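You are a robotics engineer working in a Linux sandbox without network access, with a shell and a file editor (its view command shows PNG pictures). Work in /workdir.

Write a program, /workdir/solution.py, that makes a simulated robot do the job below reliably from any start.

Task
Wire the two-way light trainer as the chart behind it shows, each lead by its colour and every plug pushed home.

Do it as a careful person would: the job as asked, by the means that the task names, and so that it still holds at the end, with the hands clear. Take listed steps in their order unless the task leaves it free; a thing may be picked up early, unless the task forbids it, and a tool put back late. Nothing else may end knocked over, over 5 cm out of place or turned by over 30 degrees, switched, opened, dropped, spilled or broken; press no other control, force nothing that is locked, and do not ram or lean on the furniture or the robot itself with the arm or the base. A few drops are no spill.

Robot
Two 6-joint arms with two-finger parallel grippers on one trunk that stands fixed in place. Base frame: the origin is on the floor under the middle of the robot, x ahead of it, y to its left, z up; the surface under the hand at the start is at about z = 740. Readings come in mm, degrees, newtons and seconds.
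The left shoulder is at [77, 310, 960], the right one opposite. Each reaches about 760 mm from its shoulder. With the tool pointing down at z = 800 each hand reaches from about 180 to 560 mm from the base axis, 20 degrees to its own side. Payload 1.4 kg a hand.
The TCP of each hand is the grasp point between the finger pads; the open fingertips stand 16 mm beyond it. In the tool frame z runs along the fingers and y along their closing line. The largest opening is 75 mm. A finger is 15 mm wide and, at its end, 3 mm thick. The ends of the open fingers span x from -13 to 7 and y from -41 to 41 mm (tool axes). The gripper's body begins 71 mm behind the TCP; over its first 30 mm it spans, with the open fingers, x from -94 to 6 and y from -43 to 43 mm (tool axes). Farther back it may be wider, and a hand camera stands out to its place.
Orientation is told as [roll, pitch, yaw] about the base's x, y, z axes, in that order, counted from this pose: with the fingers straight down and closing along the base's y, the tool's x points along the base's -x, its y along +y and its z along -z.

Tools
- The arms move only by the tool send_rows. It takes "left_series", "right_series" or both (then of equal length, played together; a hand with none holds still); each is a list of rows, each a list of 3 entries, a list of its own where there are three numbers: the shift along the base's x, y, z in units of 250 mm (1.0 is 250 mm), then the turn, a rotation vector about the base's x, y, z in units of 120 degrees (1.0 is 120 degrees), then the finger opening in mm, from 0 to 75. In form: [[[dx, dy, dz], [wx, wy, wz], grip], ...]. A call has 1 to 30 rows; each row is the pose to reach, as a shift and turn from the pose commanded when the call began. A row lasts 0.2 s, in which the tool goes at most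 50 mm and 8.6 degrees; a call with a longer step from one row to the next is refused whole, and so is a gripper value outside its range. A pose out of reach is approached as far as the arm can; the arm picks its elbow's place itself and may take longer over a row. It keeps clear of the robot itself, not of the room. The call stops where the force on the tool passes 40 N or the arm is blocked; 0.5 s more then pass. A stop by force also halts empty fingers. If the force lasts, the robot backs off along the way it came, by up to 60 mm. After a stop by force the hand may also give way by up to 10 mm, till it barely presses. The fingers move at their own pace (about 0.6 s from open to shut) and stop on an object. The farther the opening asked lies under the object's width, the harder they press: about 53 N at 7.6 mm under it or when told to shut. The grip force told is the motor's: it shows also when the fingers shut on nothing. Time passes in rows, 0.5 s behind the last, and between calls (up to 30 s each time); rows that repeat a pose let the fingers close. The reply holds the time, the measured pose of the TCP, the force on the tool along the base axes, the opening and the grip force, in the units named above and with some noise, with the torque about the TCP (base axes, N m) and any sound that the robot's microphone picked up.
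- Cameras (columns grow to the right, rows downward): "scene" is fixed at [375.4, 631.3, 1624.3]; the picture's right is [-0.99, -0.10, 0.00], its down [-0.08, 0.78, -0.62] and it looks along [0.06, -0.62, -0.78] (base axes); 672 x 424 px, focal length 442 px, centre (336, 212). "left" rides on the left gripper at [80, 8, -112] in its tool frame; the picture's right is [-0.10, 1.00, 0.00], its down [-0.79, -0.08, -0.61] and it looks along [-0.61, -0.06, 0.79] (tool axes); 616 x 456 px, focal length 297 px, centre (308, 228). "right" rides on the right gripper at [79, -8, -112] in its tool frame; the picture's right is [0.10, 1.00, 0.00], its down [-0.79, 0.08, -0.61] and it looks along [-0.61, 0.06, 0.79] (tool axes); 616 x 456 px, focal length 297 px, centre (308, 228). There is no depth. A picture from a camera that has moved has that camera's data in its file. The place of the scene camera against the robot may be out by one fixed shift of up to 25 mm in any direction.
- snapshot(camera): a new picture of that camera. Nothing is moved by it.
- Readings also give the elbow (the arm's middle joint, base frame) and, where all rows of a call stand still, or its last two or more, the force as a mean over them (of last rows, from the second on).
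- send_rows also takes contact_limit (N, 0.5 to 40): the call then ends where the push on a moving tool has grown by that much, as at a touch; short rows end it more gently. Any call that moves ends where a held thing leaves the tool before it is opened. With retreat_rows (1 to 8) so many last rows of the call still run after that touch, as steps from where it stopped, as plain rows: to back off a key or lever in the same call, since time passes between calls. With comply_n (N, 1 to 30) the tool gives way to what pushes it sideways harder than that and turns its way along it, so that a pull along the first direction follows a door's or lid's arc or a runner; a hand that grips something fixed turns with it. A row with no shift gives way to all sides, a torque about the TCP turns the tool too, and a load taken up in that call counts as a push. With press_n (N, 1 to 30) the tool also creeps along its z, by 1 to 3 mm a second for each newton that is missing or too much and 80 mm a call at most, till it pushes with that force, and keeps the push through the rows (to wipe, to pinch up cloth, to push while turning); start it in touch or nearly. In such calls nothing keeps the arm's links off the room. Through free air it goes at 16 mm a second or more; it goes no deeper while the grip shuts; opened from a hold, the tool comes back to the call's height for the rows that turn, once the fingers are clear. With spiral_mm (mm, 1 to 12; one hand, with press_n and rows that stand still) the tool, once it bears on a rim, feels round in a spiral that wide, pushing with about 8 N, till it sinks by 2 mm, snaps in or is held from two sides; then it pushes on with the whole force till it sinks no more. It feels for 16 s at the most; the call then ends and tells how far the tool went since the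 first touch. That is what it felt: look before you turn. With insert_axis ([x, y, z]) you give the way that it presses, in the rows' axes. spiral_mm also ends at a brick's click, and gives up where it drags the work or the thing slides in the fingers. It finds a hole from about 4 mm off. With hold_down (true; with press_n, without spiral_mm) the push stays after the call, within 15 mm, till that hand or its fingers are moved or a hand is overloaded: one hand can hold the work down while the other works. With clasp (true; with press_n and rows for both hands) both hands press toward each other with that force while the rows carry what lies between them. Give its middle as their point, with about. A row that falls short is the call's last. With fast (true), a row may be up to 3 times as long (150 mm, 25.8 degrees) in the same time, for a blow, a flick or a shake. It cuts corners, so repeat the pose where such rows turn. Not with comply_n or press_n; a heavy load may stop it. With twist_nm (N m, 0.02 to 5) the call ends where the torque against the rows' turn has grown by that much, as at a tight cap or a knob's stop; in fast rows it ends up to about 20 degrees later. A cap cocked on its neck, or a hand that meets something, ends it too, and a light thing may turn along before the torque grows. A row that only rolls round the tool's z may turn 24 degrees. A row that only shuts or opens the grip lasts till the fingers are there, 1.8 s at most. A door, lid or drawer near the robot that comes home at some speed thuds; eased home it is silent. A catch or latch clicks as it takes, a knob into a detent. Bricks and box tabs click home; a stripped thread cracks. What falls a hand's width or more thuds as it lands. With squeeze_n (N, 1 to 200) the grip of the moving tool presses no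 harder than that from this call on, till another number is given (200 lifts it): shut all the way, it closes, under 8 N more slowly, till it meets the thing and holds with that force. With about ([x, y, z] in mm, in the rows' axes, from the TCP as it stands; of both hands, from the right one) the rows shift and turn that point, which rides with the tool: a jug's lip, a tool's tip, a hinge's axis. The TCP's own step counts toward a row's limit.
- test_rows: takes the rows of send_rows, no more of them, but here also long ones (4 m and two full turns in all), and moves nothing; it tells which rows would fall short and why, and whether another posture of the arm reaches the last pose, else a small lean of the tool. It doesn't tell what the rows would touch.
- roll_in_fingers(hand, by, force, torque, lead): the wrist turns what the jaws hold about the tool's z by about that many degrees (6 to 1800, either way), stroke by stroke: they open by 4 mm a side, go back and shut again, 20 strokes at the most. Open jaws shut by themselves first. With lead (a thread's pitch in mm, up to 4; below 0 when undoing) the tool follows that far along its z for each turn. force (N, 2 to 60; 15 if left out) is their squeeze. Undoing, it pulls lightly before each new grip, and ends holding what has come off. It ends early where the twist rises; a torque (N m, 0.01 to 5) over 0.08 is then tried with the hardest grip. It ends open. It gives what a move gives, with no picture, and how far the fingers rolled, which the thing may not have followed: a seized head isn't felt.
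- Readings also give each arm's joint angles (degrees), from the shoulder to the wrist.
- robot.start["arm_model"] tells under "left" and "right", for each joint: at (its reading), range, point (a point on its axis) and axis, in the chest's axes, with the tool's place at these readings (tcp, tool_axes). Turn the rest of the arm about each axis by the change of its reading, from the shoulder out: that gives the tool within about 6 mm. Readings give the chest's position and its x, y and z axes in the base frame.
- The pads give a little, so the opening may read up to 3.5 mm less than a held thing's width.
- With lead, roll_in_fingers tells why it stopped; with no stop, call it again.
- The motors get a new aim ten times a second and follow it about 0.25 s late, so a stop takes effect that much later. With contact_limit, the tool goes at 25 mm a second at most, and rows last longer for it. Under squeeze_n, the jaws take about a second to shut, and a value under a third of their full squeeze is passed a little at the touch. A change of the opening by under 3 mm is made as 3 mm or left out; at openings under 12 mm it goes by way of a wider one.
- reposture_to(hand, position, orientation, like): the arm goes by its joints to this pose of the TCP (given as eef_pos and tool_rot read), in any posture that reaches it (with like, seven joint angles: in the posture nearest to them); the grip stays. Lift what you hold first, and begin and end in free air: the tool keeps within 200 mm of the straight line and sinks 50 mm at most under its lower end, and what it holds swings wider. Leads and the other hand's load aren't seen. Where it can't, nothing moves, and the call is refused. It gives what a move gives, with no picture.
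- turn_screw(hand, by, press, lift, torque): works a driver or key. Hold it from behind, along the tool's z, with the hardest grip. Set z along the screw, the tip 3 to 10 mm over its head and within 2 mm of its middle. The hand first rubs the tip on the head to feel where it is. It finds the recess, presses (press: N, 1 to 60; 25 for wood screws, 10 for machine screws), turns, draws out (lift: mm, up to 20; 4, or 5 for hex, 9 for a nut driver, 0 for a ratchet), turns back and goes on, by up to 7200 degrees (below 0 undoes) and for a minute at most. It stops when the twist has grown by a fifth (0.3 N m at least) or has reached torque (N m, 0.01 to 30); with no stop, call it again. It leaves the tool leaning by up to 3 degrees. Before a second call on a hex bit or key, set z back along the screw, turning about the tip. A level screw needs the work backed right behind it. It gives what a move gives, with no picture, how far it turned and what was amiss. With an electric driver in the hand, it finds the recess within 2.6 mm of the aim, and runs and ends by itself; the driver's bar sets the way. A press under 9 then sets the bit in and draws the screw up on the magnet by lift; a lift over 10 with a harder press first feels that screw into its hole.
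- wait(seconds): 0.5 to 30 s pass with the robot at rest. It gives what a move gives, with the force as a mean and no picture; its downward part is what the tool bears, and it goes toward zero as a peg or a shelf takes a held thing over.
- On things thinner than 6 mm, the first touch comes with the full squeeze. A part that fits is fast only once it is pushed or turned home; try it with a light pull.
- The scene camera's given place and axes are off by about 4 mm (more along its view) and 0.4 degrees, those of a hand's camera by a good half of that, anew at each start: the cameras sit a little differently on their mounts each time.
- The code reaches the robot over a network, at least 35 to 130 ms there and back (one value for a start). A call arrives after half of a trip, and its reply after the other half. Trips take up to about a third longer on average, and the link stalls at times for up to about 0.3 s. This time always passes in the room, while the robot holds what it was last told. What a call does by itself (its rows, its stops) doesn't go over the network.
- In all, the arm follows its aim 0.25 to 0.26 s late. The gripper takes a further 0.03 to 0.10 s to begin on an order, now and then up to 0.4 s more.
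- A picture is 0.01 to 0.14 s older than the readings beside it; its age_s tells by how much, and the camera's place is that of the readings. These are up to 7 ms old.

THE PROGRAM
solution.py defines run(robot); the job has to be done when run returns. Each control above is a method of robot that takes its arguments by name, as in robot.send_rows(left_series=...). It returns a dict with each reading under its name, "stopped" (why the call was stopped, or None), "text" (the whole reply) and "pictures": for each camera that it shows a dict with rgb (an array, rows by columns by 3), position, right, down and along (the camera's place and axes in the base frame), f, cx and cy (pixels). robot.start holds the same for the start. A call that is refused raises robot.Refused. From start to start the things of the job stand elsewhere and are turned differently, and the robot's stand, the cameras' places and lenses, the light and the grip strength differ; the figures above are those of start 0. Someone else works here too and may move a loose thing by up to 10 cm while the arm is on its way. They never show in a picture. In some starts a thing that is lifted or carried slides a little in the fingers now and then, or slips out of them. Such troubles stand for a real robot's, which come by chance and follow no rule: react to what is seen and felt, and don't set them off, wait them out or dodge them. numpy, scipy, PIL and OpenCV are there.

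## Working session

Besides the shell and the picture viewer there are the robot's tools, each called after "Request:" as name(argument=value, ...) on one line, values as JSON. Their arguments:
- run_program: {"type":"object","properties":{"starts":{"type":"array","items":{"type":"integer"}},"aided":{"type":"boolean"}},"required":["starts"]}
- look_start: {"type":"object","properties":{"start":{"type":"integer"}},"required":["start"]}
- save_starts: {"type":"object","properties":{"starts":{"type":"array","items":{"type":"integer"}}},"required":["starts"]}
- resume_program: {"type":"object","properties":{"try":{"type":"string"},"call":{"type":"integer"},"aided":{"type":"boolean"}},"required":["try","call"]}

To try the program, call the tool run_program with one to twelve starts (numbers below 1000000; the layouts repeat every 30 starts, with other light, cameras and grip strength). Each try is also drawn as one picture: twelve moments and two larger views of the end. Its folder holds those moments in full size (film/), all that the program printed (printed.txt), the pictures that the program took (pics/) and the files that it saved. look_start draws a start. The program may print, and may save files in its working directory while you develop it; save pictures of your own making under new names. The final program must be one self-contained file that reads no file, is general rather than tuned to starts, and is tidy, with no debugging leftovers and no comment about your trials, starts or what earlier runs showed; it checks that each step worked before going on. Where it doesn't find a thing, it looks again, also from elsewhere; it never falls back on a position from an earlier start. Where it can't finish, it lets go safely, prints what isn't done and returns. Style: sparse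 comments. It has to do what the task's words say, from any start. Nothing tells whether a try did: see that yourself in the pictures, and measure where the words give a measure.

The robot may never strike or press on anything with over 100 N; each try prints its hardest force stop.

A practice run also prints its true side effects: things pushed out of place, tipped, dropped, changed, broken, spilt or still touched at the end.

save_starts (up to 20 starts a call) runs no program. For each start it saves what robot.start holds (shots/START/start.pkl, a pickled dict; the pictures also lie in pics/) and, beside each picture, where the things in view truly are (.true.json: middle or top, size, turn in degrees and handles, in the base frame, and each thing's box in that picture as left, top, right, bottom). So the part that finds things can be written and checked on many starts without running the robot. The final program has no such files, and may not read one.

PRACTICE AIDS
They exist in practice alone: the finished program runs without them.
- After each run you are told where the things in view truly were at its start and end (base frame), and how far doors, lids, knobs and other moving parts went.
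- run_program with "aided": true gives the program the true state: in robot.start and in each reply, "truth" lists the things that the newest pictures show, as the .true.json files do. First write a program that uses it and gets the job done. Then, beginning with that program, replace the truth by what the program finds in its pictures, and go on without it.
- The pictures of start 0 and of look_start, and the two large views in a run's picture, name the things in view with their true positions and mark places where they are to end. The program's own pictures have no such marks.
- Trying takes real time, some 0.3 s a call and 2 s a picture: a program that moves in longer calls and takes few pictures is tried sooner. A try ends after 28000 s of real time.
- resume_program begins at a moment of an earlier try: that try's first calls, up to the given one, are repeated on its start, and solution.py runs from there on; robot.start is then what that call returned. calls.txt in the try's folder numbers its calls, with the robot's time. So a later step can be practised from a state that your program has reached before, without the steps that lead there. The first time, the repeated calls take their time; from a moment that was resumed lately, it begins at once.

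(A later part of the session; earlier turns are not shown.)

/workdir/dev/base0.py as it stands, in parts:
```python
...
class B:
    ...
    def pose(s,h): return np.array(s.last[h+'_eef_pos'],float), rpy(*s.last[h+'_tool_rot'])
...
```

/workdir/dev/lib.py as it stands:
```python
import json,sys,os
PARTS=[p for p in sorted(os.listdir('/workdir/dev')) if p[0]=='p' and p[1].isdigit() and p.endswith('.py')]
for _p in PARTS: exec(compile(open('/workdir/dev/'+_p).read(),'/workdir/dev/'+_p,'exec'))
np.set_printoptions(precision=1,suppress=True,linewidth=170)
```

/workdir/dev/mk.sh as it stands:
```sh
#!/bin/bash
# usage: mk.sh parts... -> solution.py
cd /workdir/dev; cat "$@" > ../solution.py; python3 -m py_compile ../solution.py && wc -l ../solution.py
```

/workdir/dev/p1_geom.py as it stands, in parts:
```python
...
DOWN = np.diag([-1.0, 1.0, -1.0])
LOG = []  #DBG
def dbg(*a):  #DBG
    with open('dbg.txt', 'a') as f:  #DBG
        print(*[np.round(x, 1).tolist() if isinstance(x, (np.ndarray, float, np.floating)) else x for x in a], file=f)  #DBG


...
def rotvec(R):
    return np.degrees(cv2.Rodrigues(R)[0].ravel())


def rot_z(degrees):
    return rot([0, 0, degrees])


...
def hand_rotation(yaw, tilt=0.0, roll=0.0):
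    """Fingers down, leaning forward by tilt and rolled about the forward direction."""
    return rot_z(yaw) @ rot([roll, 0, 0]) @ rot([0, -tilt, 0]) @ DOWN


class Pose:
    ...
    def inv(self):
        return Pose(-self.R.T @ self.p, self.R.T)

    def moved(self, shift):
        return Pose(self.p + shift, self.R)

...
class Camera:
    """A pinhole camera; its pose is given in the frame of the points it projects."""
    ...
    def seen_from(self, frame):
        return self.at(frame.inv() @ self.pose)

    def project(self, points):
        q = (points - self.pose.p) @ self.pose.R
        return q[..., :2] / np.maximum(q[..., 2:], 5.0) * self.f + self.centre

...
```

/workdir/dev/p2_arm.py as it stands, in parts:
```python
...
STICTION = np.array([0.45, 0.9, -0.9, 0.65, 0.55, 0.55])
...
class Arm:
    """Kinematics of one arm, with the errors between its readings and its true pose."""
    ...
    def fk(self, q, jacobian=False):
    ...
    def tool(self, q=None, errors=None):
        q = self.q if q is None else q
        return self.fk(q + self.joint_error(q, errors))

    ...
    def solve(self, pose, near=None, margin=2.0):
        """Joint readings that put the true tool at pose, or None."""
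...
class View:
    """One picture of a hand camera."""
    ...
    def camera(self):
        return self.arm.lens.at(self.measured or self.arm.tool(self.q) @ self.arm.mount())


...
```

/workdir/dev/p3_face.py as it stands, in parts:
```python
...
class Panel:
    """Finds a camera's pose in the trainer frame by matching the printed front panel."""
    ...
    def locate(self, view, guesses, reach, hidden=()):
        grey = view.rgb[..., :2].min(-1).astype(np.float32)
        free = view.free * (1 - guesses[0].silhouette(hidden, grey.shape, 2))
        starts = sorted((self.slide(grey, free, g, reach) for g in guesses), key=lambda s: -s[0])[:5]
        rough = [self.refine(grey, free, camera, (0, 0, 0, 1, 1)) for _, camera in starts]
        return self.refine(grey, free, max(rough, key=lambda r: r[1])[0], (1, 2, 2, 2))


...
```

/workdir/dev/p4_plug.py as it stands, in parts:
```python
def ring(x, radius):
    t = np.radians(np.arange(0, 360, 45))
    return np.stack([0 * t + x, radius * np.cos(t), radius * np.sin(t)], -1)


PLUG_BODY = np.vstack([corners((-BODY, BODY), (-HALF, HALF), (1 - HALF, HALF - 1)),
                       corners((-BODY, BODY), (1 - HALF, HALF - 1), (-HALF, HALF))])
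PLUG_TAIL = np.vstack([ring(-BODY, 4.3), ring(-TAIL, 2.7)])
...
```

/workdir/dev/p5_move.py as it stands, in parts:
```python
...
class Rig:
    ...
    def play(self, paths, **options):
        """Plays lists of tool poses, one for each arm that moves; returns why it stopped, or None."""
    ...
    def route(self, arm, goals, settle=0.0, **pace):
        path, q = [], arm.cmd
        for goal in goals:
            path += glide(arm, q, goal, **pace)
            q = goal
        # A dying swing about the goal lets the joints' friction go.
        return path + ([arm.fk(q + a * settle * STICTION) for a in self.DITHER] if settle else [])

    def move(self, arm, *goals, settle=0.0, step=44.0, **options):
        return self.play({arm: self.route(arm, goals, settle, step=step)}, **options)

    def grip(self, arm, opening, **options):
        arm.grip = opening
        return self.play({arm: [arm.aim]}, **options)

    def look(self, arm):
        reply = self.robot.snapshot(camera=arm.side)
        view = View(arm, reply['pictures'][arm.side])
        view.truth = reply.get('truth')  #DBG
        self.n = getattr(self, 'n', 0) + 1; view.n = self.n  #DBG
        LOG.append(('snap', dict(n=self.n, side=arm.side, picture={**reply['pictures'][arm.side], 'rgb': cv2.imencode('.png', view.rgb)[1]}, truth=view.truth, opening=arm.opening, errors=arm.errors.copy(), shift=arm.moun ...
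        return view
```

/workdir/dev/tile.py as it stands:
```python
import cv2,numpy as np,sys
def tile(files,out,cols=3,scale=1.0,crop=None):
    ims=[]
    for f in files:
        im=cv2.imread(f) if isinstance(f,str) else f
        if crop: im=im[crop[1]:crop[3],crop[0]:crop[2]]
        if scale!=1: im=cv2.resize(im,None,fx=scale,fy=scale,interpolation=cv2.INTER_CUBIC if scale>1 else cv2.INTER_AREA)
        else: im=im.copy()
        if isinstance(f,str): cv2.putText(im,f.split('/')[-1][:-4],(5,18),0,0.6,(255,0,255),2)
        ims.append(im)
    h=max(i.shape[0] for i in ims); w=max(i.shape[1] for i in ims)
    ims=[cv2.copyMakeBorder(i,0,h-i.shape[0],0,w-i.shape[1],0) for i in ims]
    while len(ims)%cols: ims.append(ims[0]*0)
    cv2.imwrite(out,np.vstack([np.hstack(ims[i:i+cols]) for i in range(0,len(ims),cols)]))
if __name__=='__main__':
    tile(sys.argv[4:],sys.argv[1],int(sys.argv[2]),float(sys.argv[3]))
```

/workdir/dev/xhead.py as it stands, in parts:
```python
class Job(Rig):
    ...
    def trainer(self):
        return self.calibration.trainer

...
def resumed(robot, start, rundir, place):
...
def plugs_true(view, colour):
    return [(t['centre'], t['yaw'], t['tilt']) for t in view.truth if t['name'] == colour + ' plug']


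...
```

```bash
cd /workdir; cat runs/009*/dbg.txt | cut -c1-900; ls runs/009*/pics | grep png
```

```text
settle 105.7 [-48.8, 28.1, 7.8] [0.3, -24.7, -0.1] F [-1.3, 0.7, -0.2] dq [-0.0, -0.6, 0.3, -0.2, -0.0, -0.1] tau [-0.2, -0.3, -0.5, -0.3, 0.1, 0.1]  []
settle 108.0 [-48.0, 27.6, 9.4] [0.1, -24.6, -0.0] F [-0.4, 0.9, -1.0] dq [0.1, -0.5, 0.6, -0.4, 0.3, 0.0] tau [0.2, -0.6, -0.6, -0.3, -0.0, 0.1]  []
settle 110.2 [-48.6, 28.8, 7.5] [0.3, -24.5, 0.0] F [-0.8, 1.2, 0.1] dq [0.1, -0.6, 0.3, -0.3, 0.2, -0.0] tau [0.2, -0.2, -0.4, -0.3, -0.1, 0.1] [([440.0, -43.0, 776.0], -90.0, 90)] []
nudge -48 111.2 [-48.5, 27.6, 8.2] [0.3, -24.8, 0.0] F [1.6, -1.2, -0.4] dq [0.2, -1.3, 1.1, -0.7, 0.4, -0.2] tau [0.1, 0.1, 0.6, 0.5, -0.0, -0.0]  []
nudge -48 112.0 [-48.4, 29.3, 6.9] [0.4, -24.7, 0.0] F [0.6, -1.1, 0.3] dq [-0.1, -1.3, 0.7, -0.5, -0.1, -0.4] tau [-0.2, 0.3, 0.5, 0.3, 0.1, -0.0]  []
nudge -45 112.8 [-44.2, 27.9, 11.7] [-0.0, -24.9, 0.0] F [-0.4, -0.2, -0.7] dq [-0.2, -0.7, -0.3, 0.2, -0.1, -0.4] tau [-0.2, -0.3, -0.2, -0.0, 0.1, -0.0]  []
nudge -42 113.7 [-40.6, 29.1, 11.7] [0.1, -25.0, 0.1] F [-1.9, 2.0, -0.6] dq [-0.1, 0.7, -0.6, -0.0, 0.2, -0.3] tau [0.1, -0.7, -1.1, -0.7, -0.0, 0.1] [([448.0, -42.0, 781.0], -90.0, 90)] []
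nudge -42 114.6 [-42.2, 27.1, 12.0] [-0.0, -25.0, 0.0] F [1.2, -1.0, -0.3] dq [0.3, -0.3, 0.9, -0.6, 0.1, 0.3] tau [0.0, 0.1, 0.4, 0.4, 0.0, -0.0] [([448.0, -42.0, 781.0], -90.0, 90)] []
nudge -39 115.6 [-39.8, 28.8, 10.4] [0.4, -24.7, -0.2] F [-2.7, 1.4, 0.8] dq [-0.4, 0.4, -0.4, -0.1, -0.2, -0.3] tau [-0.4, -0.1, -0.7, -0.6, 0.1, 0.0] [([449.0, -43.0, 780.0], -91.0, 90)] []
nudge -36 116.5 [-37.3, 28.7, 11.1] [0.2, -24.3, -0.0] F [-2.7, 1.7, 0.1] dq [-0.3, 0.5, -0.2, -1.5, 0.1, -0.3] tau [-0.3, -0.5, -1.0, -0.8, 0.0, 0.1] [([451.0, -43.0, 780.0], -90.0, 90)] []
nudge -33 117.5 [-36.9, 29.2, 11.2] [0.8, -23.9, -0.5] F [-4.6, 1.5, 1.1] dq [-0.5, 0.3, 0.3, -2.5, 0.6, -0.3] tau [-1.0, -0.1, -1.1, -1.0, 0.3, 0.1] [([451.0, -43.0, 780.0], -91.0, 89)] []
nudge -30 118.5 [-36.7, 29.4, 11.2] [0.7, -23.9, -0.5] F [-4.1, 0.5, 2.1] dq [-0.7, 0.4, 0.3, -2.0, 0.5, -0.4] tau [-1.2, 0.5, -0.5, -0.7, 0.3, 0.1] [([451.0, -43.0, 780.0], -91.0, 89)] []
nudge -27 119.5 [-36.2, 29.3, 11.4] [1.1, -23.5, -0.8] F [-4.2, 2.4, 0.9] dq [-0.9, 0.7, -0.4, -2.8, 0.4, -0.5] tau [-0.5, -0.3, -1.2, -1.1, 0.2, 0.1] [([452.0, -43.0, 780.0], -91.0, 89)] []
joint 3 -4 120.4 [-34.7, 29.2, 11.4] [1.0, -23.6, -0.7] F [-8.4, 4.6, 3.5] dq [-0.8, 0.6, -0.2, -6.7, 0.5, -0.5] tau [-1.1, 0.3, -1.9, -2.0, 0.2, 0.1]  []
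joint 3 -8 121.3 [-30.7, 28.6, 11.5] [0.6, -24.2, -0.8] F [-5.6, 4.0, 0.9] dq [-0.5, 0.6, -0.2, -9.8, 0.5, -0.0] tau [-0.2, -0.7, -1.9, -1.6, -0.0, 0.0]  []
joint 4 4 122.1 [-30.7, 29.8, 11.2] [0.9, -24.2, -0.8] F [-4.4, 0.0, 1.6] dq [-0.5, 0.5, -0.1, -6.1, 4.2, 0.0] tau [-1.5, 0.2, -0.6, -0.7, 0.5, -0.0]  []
joint 0 -2 122.9 [-30.2, 29.8, 11.1] [0.3, -23.7, -0.5] F [-8.9, 2.7, 7.0] dq [-1.7, 0.5, -0.2, -6.0, 1.1, -0.1] tau [-2.0, 2.2, -0.5, -1.5, 0.3, 0.1]  []
joint 1 2 123.7 [-31.3, 29.1, 10.5] [0.5, -23.5, -0.7] F [-6.8, 4.9, 6.8] dq [-0.4, 2.2, 0.3, -6.5, 1.0, -0.1] tau [-0.3, 2.1, -0.6, -1.6, -0.1, 0.1]  []
joint 2 -2 124.6 [-30.3, 28.9, 11.8] [1.0, -23.0, -0.8] F [-7.7, 4.3, 2.0] dq [-0.3, -0.6, 0.2, -8.3, 1.1, -0.0] tau [-0.9, -0.4, -2.2, -2.0, 0.2, 0.1]  []
joint 5 4 125.6 [-30.2, 27.0, 11.7] [0.4, -23.1, 2.5] F [-4.3, 0.6, 7.2] dq [-0.3, -0.4, 2.0, -8.1, 1.0, 0.7] tau [-1.2, 3.1, 1.0, -0.5, 0.0, 0.0]  []
end 126.4 [-31.0, 29.3, 11.9] [1.0, -23.0, -0.7] F [-3.3, -2.2, 5.4] dq [-0.3, -0.4, 1.9, -4.1, 1.0, -0.1] tau [-1.9, 2.6, 1.3, 0.1, 0.3, -0.1] [([457.0, -43.0, 780.0], -91.0, 89)] []
075_scene.png
081_left.png
087_left.png
089_left.png
091_left.png
093_left.png
095_left.png
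097_left.png
099_left.png
109_left.png
```

```bash
cd /workdir/dev; cat > x4.py <<'EOF'


def experiment(robot):
    job = resumed(robot, 0, '007_start0', [464.7, -77.2, 780.0, -0.9])
    arm = job.arms[0]
    arm.cmd = arm.q + [0, .55, -.38, .25, -.17, 0]; arm.aim = arm.fk(arm.cmd)
    S = np.abs(STICTION)
    def state(tag, look=True):
        t = job.trainer.inv() @ arm.tool()
        T, J = arm.fk(arm.q, True)
        F = np.array(job.reply.get('left_mean force', arm.force))
        tau = -J.T @ np.r_[F * 1e-3 * 180 / np.pi, job.reply['left_ft_torque']]
        LOG.append(('K', dict(dq=arm.cmd - arm.q, tau=tau, q=arm.q.copy()), {}))
        dbg(tag, job.reply['clock'], t.p, rotvec(t.R @ DOWN), 'F', F, job.reply['left_ft_torque'], 'dq', arm.cmd - arm.q, 'tau', tau, plugs_true(job.look(arm), 'grey')[1:] if look else '',
            [l for l in job.reply['text'].split('\n') if not l.startswith(('left_', 'right_', 'chest', 'clock', 'left j', 'right j'))])
    def goal(x):
        return arm.solve(job.trainer @ Pose([x, 28.5, 11.2], hand_rotation(0, 25)), arm.q)
    def nudge(q):
        d = q - arm.q
        job.play({arm: [arm.fk(q + 0.8 * S * np.clip(d / 0.15, -1, 1))]})
    for x in (-47, -44, -41, -38, -35):
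        nudge(goal(x))
        state('nudge %d' % x, x > -39)
    K = np.array([80, 80, 80, 15, 15, 15.0])
    def push(F):
        x = (job.trainer.inv() @ arm.tool()).p[0]
        q = goal(x + 2)
        T, J = arm.fk(q, True)
        f = job.trainer.R[:, 0] * F
        w = np.r_[f * 1e-3 * 180 / np.pi, np.cross([0, 0, -0.011], f)]
        job.play({arm: job.route(arm, [q + np.degrees(J.T @ w / K)]) * 1})
        job.play({arm: [arm.aim] * 2})
        state('push %d' % F)
    for F in (4, 7, 10, 13, 16, 20, 24, 28, 12, 0):
        push(F)
    job.grip(arm, 22)
    state('opened')
    job.move(arm, arm.solve(arm.tool().moved([-10, 0, 45])))
    state('up')
    job.move(arm, arm.solve(arm.tool().moved([-60, 40, 25])))
    state('back')
EOF
./mk.sh p[1-5]_*.py xhead.py x4.py
```

```text
770 ../solution.py
```

Request:
resume_program(try="007_start0", call=57, aided=true)

```text
start 0: the program ran to its end; ended at 133 s after 44 calls; force stops 0; side effects: none; picture: runs/010_start0/film.png
truly, at the start (base frame, mm): brown patch lead middle [591.0, 377.0, 743.0]; brown plug middle [645.0, 285.0, 746.0], turned -162.0 degrees; brown plug middle [601.0, 272.0, 746.0], turned -162.0 degrees; black patch lead middle [707.0, -410.0, 743.0]; black plug middle [631.0, -336.0, 746.0], turned 33.0 degrees; black plug middle [670.0, -311.0, 746.0], turned 33.0 degrees; grey patch lead middle [441.0, 335.0, 743.0]; grey plug middle [451.0, 230.0, 746.0], turned 173.0 degrees; grey plug middle [405.0, 235.0, 746.0], turned 173.0 degrees; orange patch lead middle [432.0, -529.0, 743.0]; orange plug middle [429.0, -424.0, 746.0], turned -11.0 degrees; orange plug middle [474.0, -432.0, 746.0], turned -11.0 degrees; blue patch lead middle [347.0, -427.0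, 742.0]; blue plug middle [360.0, -273.0, 746.0], turned -13.0 degrees; blue plug middle [404.0, -283.0, 746.0], turned -13.0 degrees; green patch lead middle [366.0, 242.0, 742.0]
truly, at the end (base frame, mm): brown patch lead middle [591.0, 377.0, 743.0]; brown plug middle [645.0, 285.0, 746.0], turned -162.0 degrees; brown plug middle [601.0, 272.0, 746.0], turned -162.0 degrees; black patch lead middle [707.0, -410.0, 743.0]; black plug middle [631.0, -336.0, 746.0], turned 33.0 degrees; black plug middle [670.0, -311.0, 746.0], turned 33.0 degrees; grey patch lead middle [356.0, 49.0, 758.0]; grey plug middle [411.0, 188.0, 746.0], turned -39.0 degrees; grey plug middle [458.0, -43.0, 780.0], turned -91.0 degrees; orange patch lead middle [432.0, -529.0, 743.0]; orange plug middle [429.0, -424.0, 746.0], turned -11.0 degrees; orange plug middle [474.0, -432.0, 746.0], turned -11.0 degrees; blue patch lead middle [347.0, -427.0, 742.0]; blue plug middle [360.0, -273.0, 746.0], turned -13.0 degrees; blue plug middle [404.0, -283.0, 746.0], turned -13.0 degrees; green patch lead middle [365.0, 241.0, 742.0]
```

```bash
cd /workdir; cat runs/010*/dbg.txt | cut -c1-900; ls runs/010*/pics | grep png | tr '\n' ' '
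```

```text
nudge -47 104.3 [-46.6, 27.9, 13.4] [0.0, -25.2, 0.1] F [-1.9, 1.1, -0.1] [0.0, -0.03, -0.03] dq [-0.4, 0.9, -0.5, 0.2, -0.6, -0.5] tau [-0.3, -0.4, -0.7, -0.5, 0.1, 0.1]  []
nudge -44 105.2 [-41.6, 27.3, 13.2] [-0.1, -25.1, 0.1] F [-2.0, 2.3, -0.7] [-0.01, -0.01, -0.01] dq [-0.2, 0.4, 0.3, -0.6, -0.4, -0.4] tau [0.1, -0.8, -1.2, -0.7, -0.0, 0.1]  []
nudge -41 106.0 [-40.9, 28.5, 11.5] [-0.1, -25.1, 0.1] F [0.1, -0.4, 1.2] [0.04, 0.01, 0.02] dq [-0.3, 0.8, 0.5, -0.4, -0.1, -0.5] tau [-0.1, 0.6, 0.4, 0.1, -0.0, -0.0]  []
nudge -38 106.8 [-39.5, 29.2, 11.5] [0.3, -24.7, 0.0] F [-1.4, -0.6, -1.2] [-0.02, 0.06, 0.03] dq [-0.4, 0.7, -0.5, -0.1, -0.2, -0.6] tau [-0.7, -0.7, -0.5, -0.2, 0.3, -0.1] [([449.0, -43.0, 780.0], -91.0, 90)] []
nudge -35 107.9 [-37.3, 28.8, 11.4] [0.4, -24.5, -0.2] F [-1.1, 0.0, -0.5] [0.04, 0.04, 0.0] dq [-0.5, 0.5, -0.2, -1.6, -0.1, -0.5] tau [-0.4, -0.4, -0.4, -0.3, 0.1, 0.0] [([451.0, -43.0, 780.0], -91.0, 90)] []
push 4 110.0 [-35.4, 29.2, 11.4] [0.4, -24.9, 0.1] F [-2.8, -1.1, 1.7] [0.03, -0.03, -0.03] dq [-1.0, -0.5, -0.2, -3.4, 1.6, -0.2] tau [-1.4, 0.6, 0.1, -0.2, 0.4, -0.0] [([452.0, -43.0, 780.0], -91.0, 90)] []
push 7 112.0 [-34.1, 29.7, 11.5] [0.3, -25.0, 0.3] F [-5.5, -0.3, -0.5] [0.07, 0.07, -0.09] dq [-1.7, -0.5, -1.3, -5.1, 2.9, -0.3] tau [-2.1, -1.0, -1.4, -1.0, 0.7, 0.1] [([452.0, -43.0, 780.0], -90.0, 90)] []
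push 10 114.1 [-29.5, 30.0, 11.5] [-0.2, -25.4, 0.8] F [-6.6, -0.8, -2.3] [0.07, 0.16, -0.03] dq [-2.1, -0.7, -2.2, -6.2, 4.4, -0.4] tau [-2.6, -2.0, -2.1, -1.2, 1.0, 0.0] [([456.0, -43.0, 780.0], -90.0, 90)] []
push 13 116.1 [-27.2, 30.7, 11.8] [-0.2, -24.9, 0.7] F [-10.3, 0.8, -2.6] [0.08, 0.17, -0.06] dq [-2.8, -0.7, -2.9, -8.6, 6.1, -0.5] tau [-3.3, -2.8, -3.5, -2.2, 1.2, 0.1] [([457.0, -43.0, 780.0], -90.0, 90)] []
push 16 118.1 [-25.4, 31.3, 12.5] [-0.4, -24.4, 0.7] F [-12.9, 1.1, -2.7] [0.04, 0.15, -0.07] dq [-3.4, -1.0, -3.3, -11.1, 7.9, -0.4] tau [-4.0, -3.1, -4.1, -2.6, 1.5, 0.1] [([458.0, -43.0, 780.0], -91.0, 89)] []
push 20 120.1 [-24.1, 31.8, 12.6] [-0.3, -24.5, 0.8] F [-15.6, 0.0, -3.6] [0.06, 0.26, -0.01] dq [-4.4, -1.2, -4.3, -13.8, 9.5, -0.5] tau [-5.3, -3.8, -4.8, -3.1, 1.9, 0.0] [([458.0, -43.0, 780.0], -91.0, 89)] []
push 24 122.2 [-22.6, 32.6, 13.3] [-0.8, -23.7, 1.1] F [-18.0, -0.9, -2.8] [0.05, 0.2, -0.02] dq [-5.0, -1.6, -4.6, -17.1, 12.2, -0.6] tau [-6.5, -3.6, -4.9, -3.3, 2.3, -0.0] [([458.0, -43.0, 781.0], -91.0, 88)] []
push 28 124.2 [-21.2, 33.0, 13.6] [-0.7, -23.8, 1.1] F [-22.8, -0.4, -1.8] [0.04, 0.11, -0.02] dq [-6.0, -1.8, -5.4, -19.9, 13.8, -0.6] tau [-7.9, -3.6, -5.8, -4.1, 2.7, 0.0] [([458.0, -43.0, 781.0], -91.0, 88)] []
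push 12 126.6 [-25.7, 30.6, 12.7] [-0.5, -22.7, 0.4] F [-12.0, 1.7, -1.9] [-0.03, -0.02, 0.02] dq [-2.6, -0.7, -2.1, -10.1, 7.2, -0.6] tau [-3.5, -2.5, -3.6, -2.4, 1.2, 0.0] [([458.0, -43.0, 781.0], -91.0, 88)] []
push 0 129.0 [-29.3, 29.1, 12.1] [-0.3, -23.0, -0.2] F [-1.6, -0.7, 0.3] [-0.01, -0.07, 0.07] dq [0.2, -0.0, 0.6, -1.9, 1.7, -0.0] tau [-0.7, 0.1, -0.0, -0.1, 0.2, -0.1] [([458.0, -43.0, 781.0], -91.0, 88)] []
opened 130.2 [-22.7, 26.2, 12.1] [-0.9, -24.8, 0.2] F [0.4, -1.0, 0.2] [0.01, 0.04, -0.03] dq [0.2, 0.0, 0.1, 0.4, 0.8, -0.1] tau [-0.3, 0.2, 0.4, 0.2, 0.1, -0.0] [([458.0, -43.0, 780.0], -91.0, 89)] []
up 131.3 [-32.6, 29.7, 45.7] [-0.1, -23.9, 0.4] F [0.0, -0.6, 0.1] [-0.01, -0.02, 0.01] dq [0.4, -1.3, 0.1, 0.1, 0.2, -0.0] tau [-0.2, 0.1, 0.2, 0.1, 0.1, -0.0] [([458.0, -43.0, 780.0], -91.0, 89)] []
back 132.5 [-88.8, 71.5, 66.5] [-0.0, -23.5, 0.6] F [-0.2, 0.8, -0.2] [-0.05, 0.01, -0.06] dq [0.8, -0.8, 0.3, 0.3, 0.4, 0.5] tau [0.1, -0.1, -0.3, -0.2, -0.0, 0.1] [([458.0, -43.0, 780.0], -91.0, 89)] []
075_scene.png 081_left.png 084_left.png 087_left.png 090_left.png 094_left.png 097_left.png 100_left.png 103_left.png 107_left.png 110_left.png 114_left.png 117_left.png 119_left.png 121_left.png 123_left.png 
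```

```bash
cd /workdir/runs/010_start0; python3 - <<'EOF'
import sys; sys.path.insert(0,'/workdir/dev')
from tile import tile
import cv2
a=cv2.imread('pics/123_left.png'); b=cv2.imread('pics/121_left.png'); c=cv2.imread('pics/110_left.png')
tile([cv2.resize(x,None,fx=4,fy=4,interpolation=cv2.INTER_CUBIC) for x in (c[150:300,240:390],b[100:250,240:390],a[110:260,180:330])],'/workdir/dev/t.png',3,1)
EOF
```

```text
(no output)
```

View /workdir/dev/t.png

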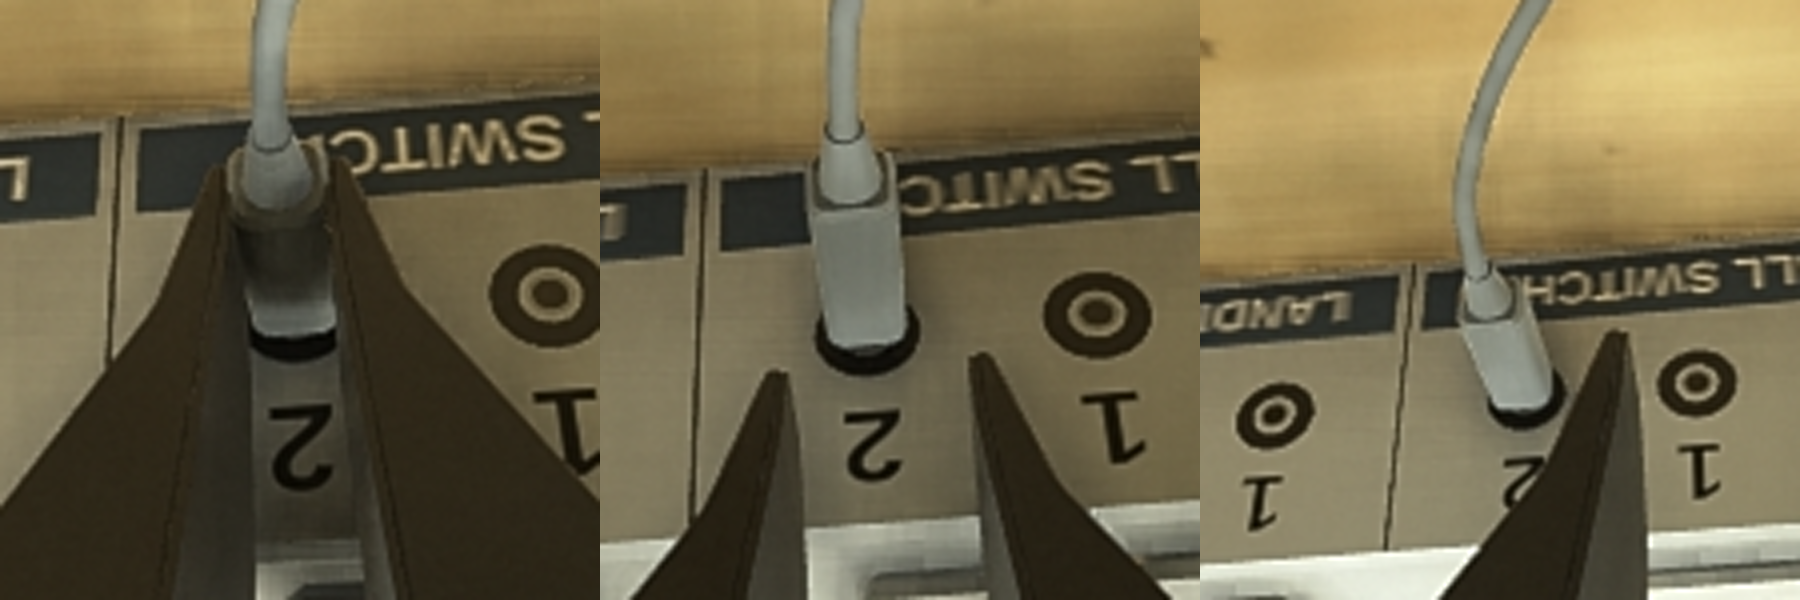

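View /workdir/runs/010_start0/film.png

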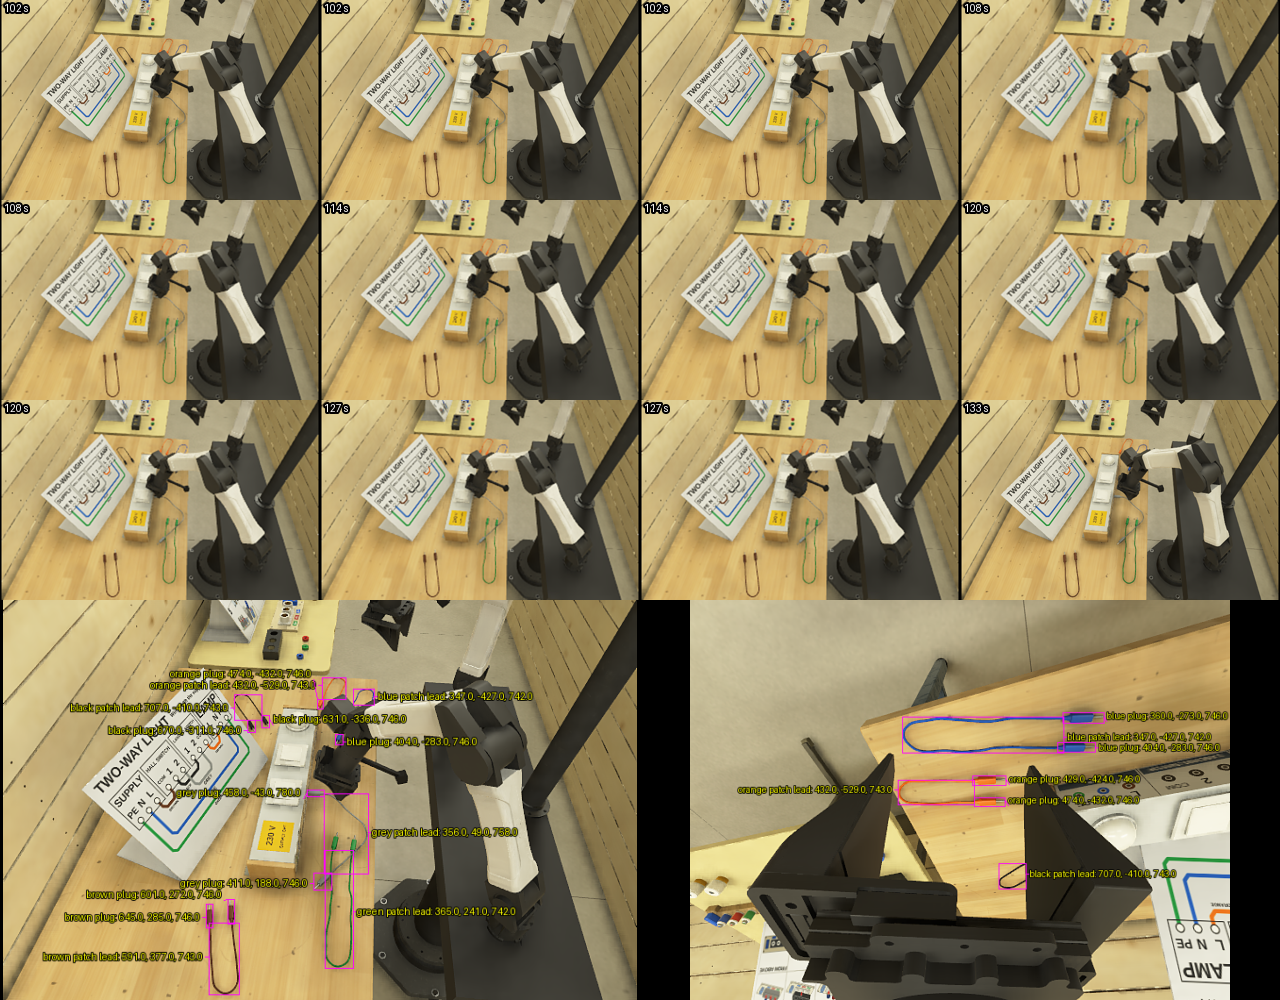

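```bash
cd /workdir/dev; cat >> lib.py <<'EOF'
def load(rundir):
    s=int(rundir.split('start')[1]); 
    pk=f'/workdir/runs/{rundir}/start.pkl'
    st=pickle.load(open(pk if os.path.exists(pk) else f'/workdir/shots/{s}/start.pkl','rb'))
    views=[]
    for tag,e,k in pickle.load(open(f'/workdir/runs/{rundir}/log.pkl','rb')):
        if tag=='snap':
            a=Arm(st,e['side']); a.errors=e['errors']; a.mount_shift=e['shift']; a.opening=e['opening']; a.q=e['q']
            v=View(a,{**e['picture'],'rgb':cv2.imdecode(e['picture']['rgb'],1)}); v.truth=e['truth']; v.n=e['n']; v.entry=e; views.append(v)
    return st,views
def zoomed(v,cam,centre,half=60,z=5):
    u,w=cam.project(np.array(centre,float))
    M=np.array([[z,0,(half-u)*z],[0,z,(half-w)*z]])
    im=cv2.warpAffine(np.ascontiguousarray(v.rgb[...,::-1]),M,(2*half*z,2*half*z),flags=cv2.INTER_CUBIC)
    return im,Camera(cam.pose,cam.f*z,cam.centre*z+M[:,2])
def outline(im,cam,solids,pose,col):
    for s in solids: cv2.polylines(im,[cv2.convexHull((cam.project(pose(s))*16).astype(np.int32))],True,col,1,cv2.LINE_AA,4)
from tile import tile
EOF
cat > an12.py <<'EOF'
from lib import *
st,views=load('010_start0'); panel=Panel(); T=Pose([464.7,-77.2,780],rot_z(-0.9)); ims=[]
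for v in views[-2:]:
    cam,m,sh,cov=panel.locate(v,[v.camera.seen_from(T)],(16,16)); print(m,sh,cam.pose.p, v.camera.seen_from(T).pose.p)
    for gap in (0,3,6):
        im,c=zoomed(v,cam,[-20,27,0],45,6)
        outline(im,c,[PLUG_BODY,PLUG_TAIL],Pose([-15-gap,27,0],np.eye(3)),(255,0,255)); ims.append(im)
tile(ims,'t.png',3)
EOF
python3 an12.py
```

```text
164 0.8770053475935828 [-151.    36.   113.4] [-151.3   35.2  113.6]
183 0.9014778325123153 [-207.3   77.4  135. ] [-207.6   76.7  135.3]
```

View /workdir/dev/t.png

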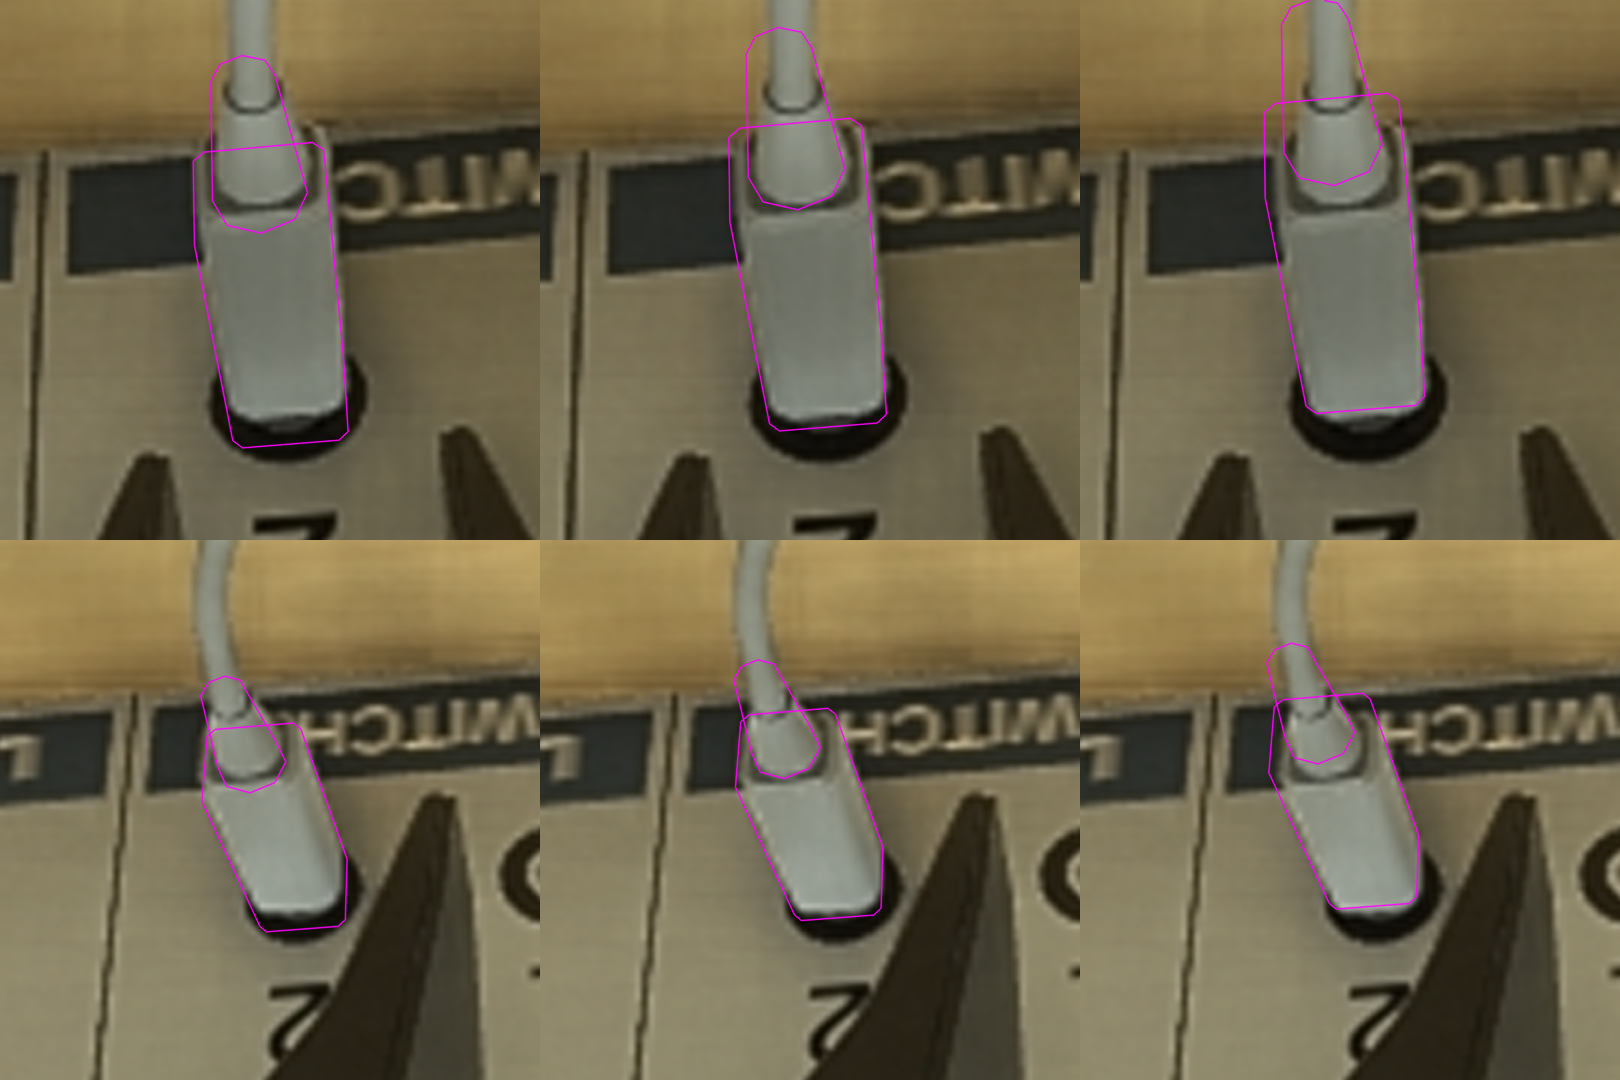

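```bash
cd /workdir/dev; cat > x5.py <<'EOF'


def experiment(robot):
    job = resumed(robot, 0, '007_start0', [464.7, -77.2, 780.0, -0.9])
    arm = job.arms[0]
    arm.grip = 60
    job.move(arm, arm.solve(job.trainer @ Pose([-90, 70, 90], hand_rotation(0, 10))))
    for p, R in (([-48, 50, 20], hand_rotation(-90, 0)), ([-48, 10, 20], hand_rotation(-80, -20)), ([-60, 70, 15], hand_rotation(-65, 25))):
        q = arm.solve(job.trainer @ Pose(np.array(p) + [-10, 0, 30], R))
        if q is None:
            dbg('no', p); continue
        job.move(arm, q)
        job.look(arm)
    job.move(arm, arm.solve(job.trainer @ Pose([-90, 70, 90], hand_rotation(0, 10))))
    job.move(arm, arm.solve(job.trainer @ Pose([-55, 30, 60], hand_rotation(0, -30))))
    job.look(arm)
EOF
./mk.sh p[1-5]_*.py xhead.py x5.py
```

```text
745 ../solution.py
```

Request:
resume_program(try="010_start0", call=101, aided=true)

```text
start 0: the program crashed; ended at 143 s after 7 calls; force stops 0; side effects: none; picture: runs/011_start0/film.png
truly, at the start (base frame, mm): brown patch lead middle [591.0, 377.0, 743.0]; brown plug middle [645.0, 285.0, 746.0], turned -162.0 degrees; brown plug middle [601.0, 272.0, 746.0], turned -162.0 degrees; black patch lead middle [707.0, -410.0, 743.0]; black plug middle [631.0, -336.0, 746.0], turned 33.0 degrees; black plug middle [670.0, -311.0, 746.0], turned 33.0 degrees; grey patch lead middle [441.0, 335.0, 743.0]; grey plug middle [451.0, 230.0, 746.0], turned 173.0 degrees; grey plug middle [405.0, 235.0, 746.0], turned 173.0 degrees; orange patch lead middle [432.0, -529.0, 743.0]; orange plug middle [429.0, -424.0, 746.0], turned -11.0 degrees; orange plug middle [474.0, -432.0, 746.0], turned -11.0 degrees; blue patch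 lead middle [347.0, -427.0, 742.0]; blue plug middle [360.0, -273.0, 746.0], turned -13.0 degrees; blue plug middle [404.0, -283.0, 746.0], turned -13.0 degrees; green patch lead middle [366.0, 242.0, 742.0]
truly, at the end (base frame, mm): brown patch lead middle [591.0, 377.0, 743.0]; brown plug middle [645.0, 285.0, 746.0], turned -162.0 degrees; brown plug middle [601.0, 272.0, 746.0], turned -162.0 degrees; black patch lead middle [707.0, -410.0, 743.0]; black plug middle [631.0, -336.0, 746.0], turned 33.0 degrees; black plug middle [670.0, -311.0, 746.0], turned 33.0 degrees; grey patch lead middle [356.0, 49.0, 758.0]; grey plug middle [411.0, 188.0, 746.0], turned -39.0 degrees; grey plug middle [458.0, -43.0, 780.0], turned -91.0 degrees; orange patch lead middle [432.0, -529.0, 743.0]; orange plug middle [429.0, -424.0, 746.0], turned -11.0 degrees; orange plug middle [474.0, -432.0, 746.0], turned -11.0 degrees; blue patch lead middle [347.0, -427.0, 742.0]; blue plug middle [360.0, -273.0, 746.0], turned -13.0 degrees; blue plug middle [404.0, -283.0, 746.0], turned -13.0 degrees; green patch lead middle [365.0, 241.0, 742.0]
Traceback (most recent call last):
  File "solution.py", line 727, in run
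    experiment(robot)
    ~~~~~~~~~~^^^^^^^
  File "solution.py", line 744, in experiment
    job.move(arm, arm.solve(job.trainer @ Pose([-55, 30, 60], hand_rotation(0, -30))))
    ~~~~~~~~^^^^^^^^^^^^^^^^^^^^^^^^^^^^^^^^^^^^^^^^^^^^^^^^^^^^^^^^^^^^^^^^^^^^^^^^^^
  File "solution.py", line 655, in move
    return self.play({arm: self.route(arm, goals, settle, step=step)}, **options)
                           ~~~~~~~~~~^^^^^^^^^^^^^^^^^^^^^^^^^^^^^^^
  File "solution.py", line 649, in route
    path += glide(arm, q, goal, **pace)
            ~~~~~^^^^^^^^^^^^^^^^^^^^^^
  File "solution.py", line 599, in glide
    a, b = arm.fk(start), arm.fk(goal)
                          ~~~~~~^^^^^^
  File "solution.py", line 188, in fk
    for axis, point, angle in zip(self.axes, self.points, q - self.q0):
                                                          ~~^~~~~~~~~
TypeError: unsupported operand type(s) for -: 'NoneType' and 'float'
```

```bash
cd /workdir; cat runs/011*/dbg.txt | cut -c1-900; python3 dev/tile.py dev/t.png 2 1.5 runs/011*/pics/*left.png
```

```text
no [-48, 10, 20]
```

View /workdir/dev/t.png

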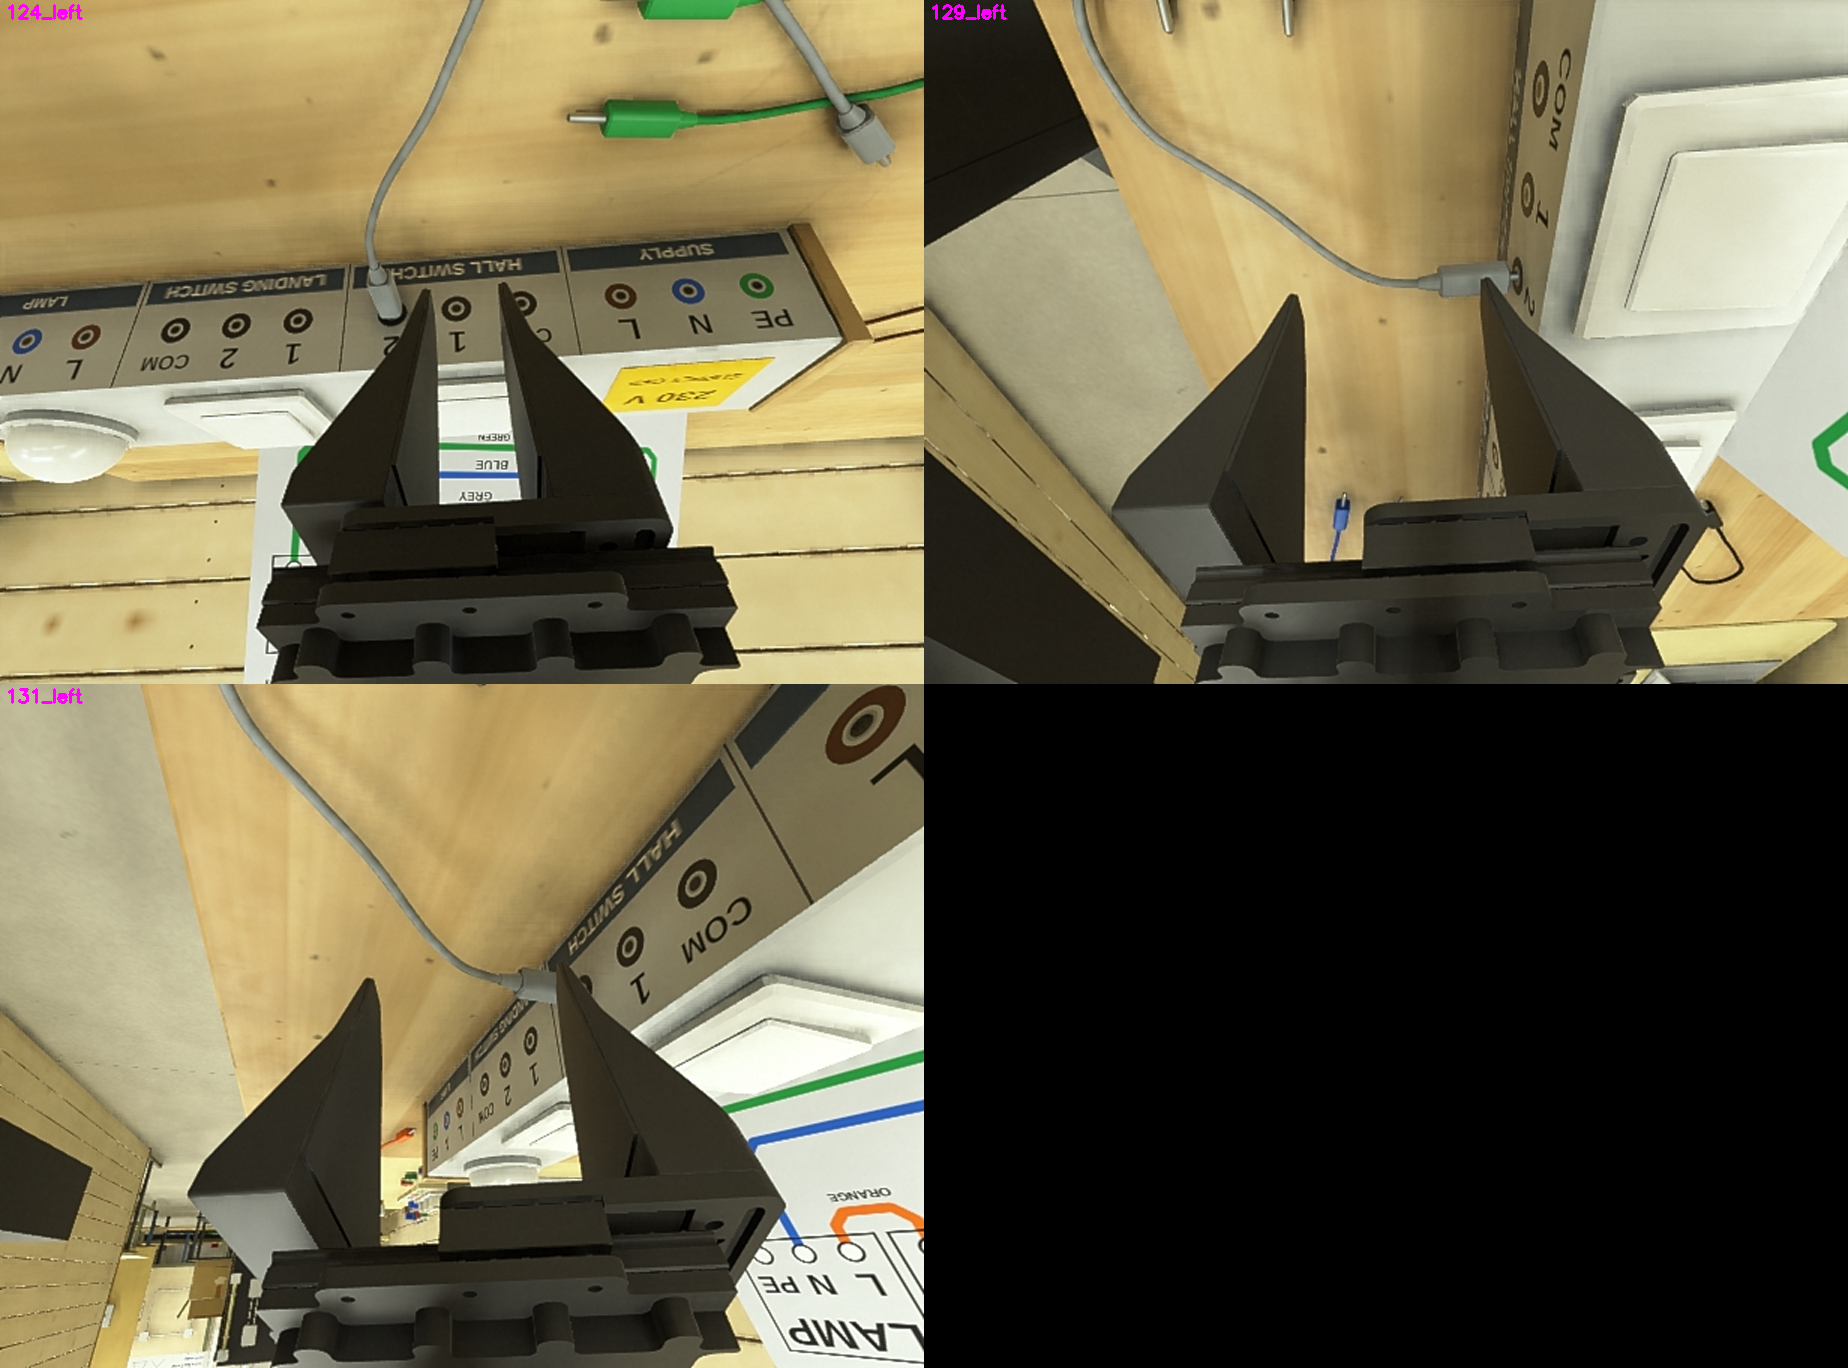

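```bash
cd /workdir/dev; cat > an13.py <<'EOF'
from lib import *
st,views=load('011_start0'); panel=Panel(); T=Pose([464.7,-77.2,780],rot_z(-0.9)); ims=[]
v=views[0]; cam=v.camera.seen_from(T)
im,c=zoomed(v,cam,[-20,27,0],45,10); ims.append(im.copy())
outline(im,c,[PLUG_BODY,PLUG_TAIL],Pose([-15-4,27,0],np.eye(3)),(255,0,255)); 
outline(im,c,[ring(0,8.4)],Pose([0,27,0],np.eye(3)),(255,0,0)); outline(im,c,[ring(0,8.4)],Pose([0,63,0],np.eye(3)),(255,0,0)); ims.append(im)
a=cv2.imread('/workdir/runs/011_start0/pics/124_left.png'); ims.append(cv2.resize(a[35:125,365:485],None,fx=7.5,fy=7.5,interpolation=cv2.INTER_CUBIC))
a=cv2.imread('/workdir/runs/011_start0/pics/131_left.png'); ims.append(cv2.resize(a[0:90,496:616],None,fx=7.5,fy=7.5,interpolation=cv2.INTER_CUBIC))
tile(ims,'t.png',2)
EOF
python3 an13.py
```

```text
(no output)
```

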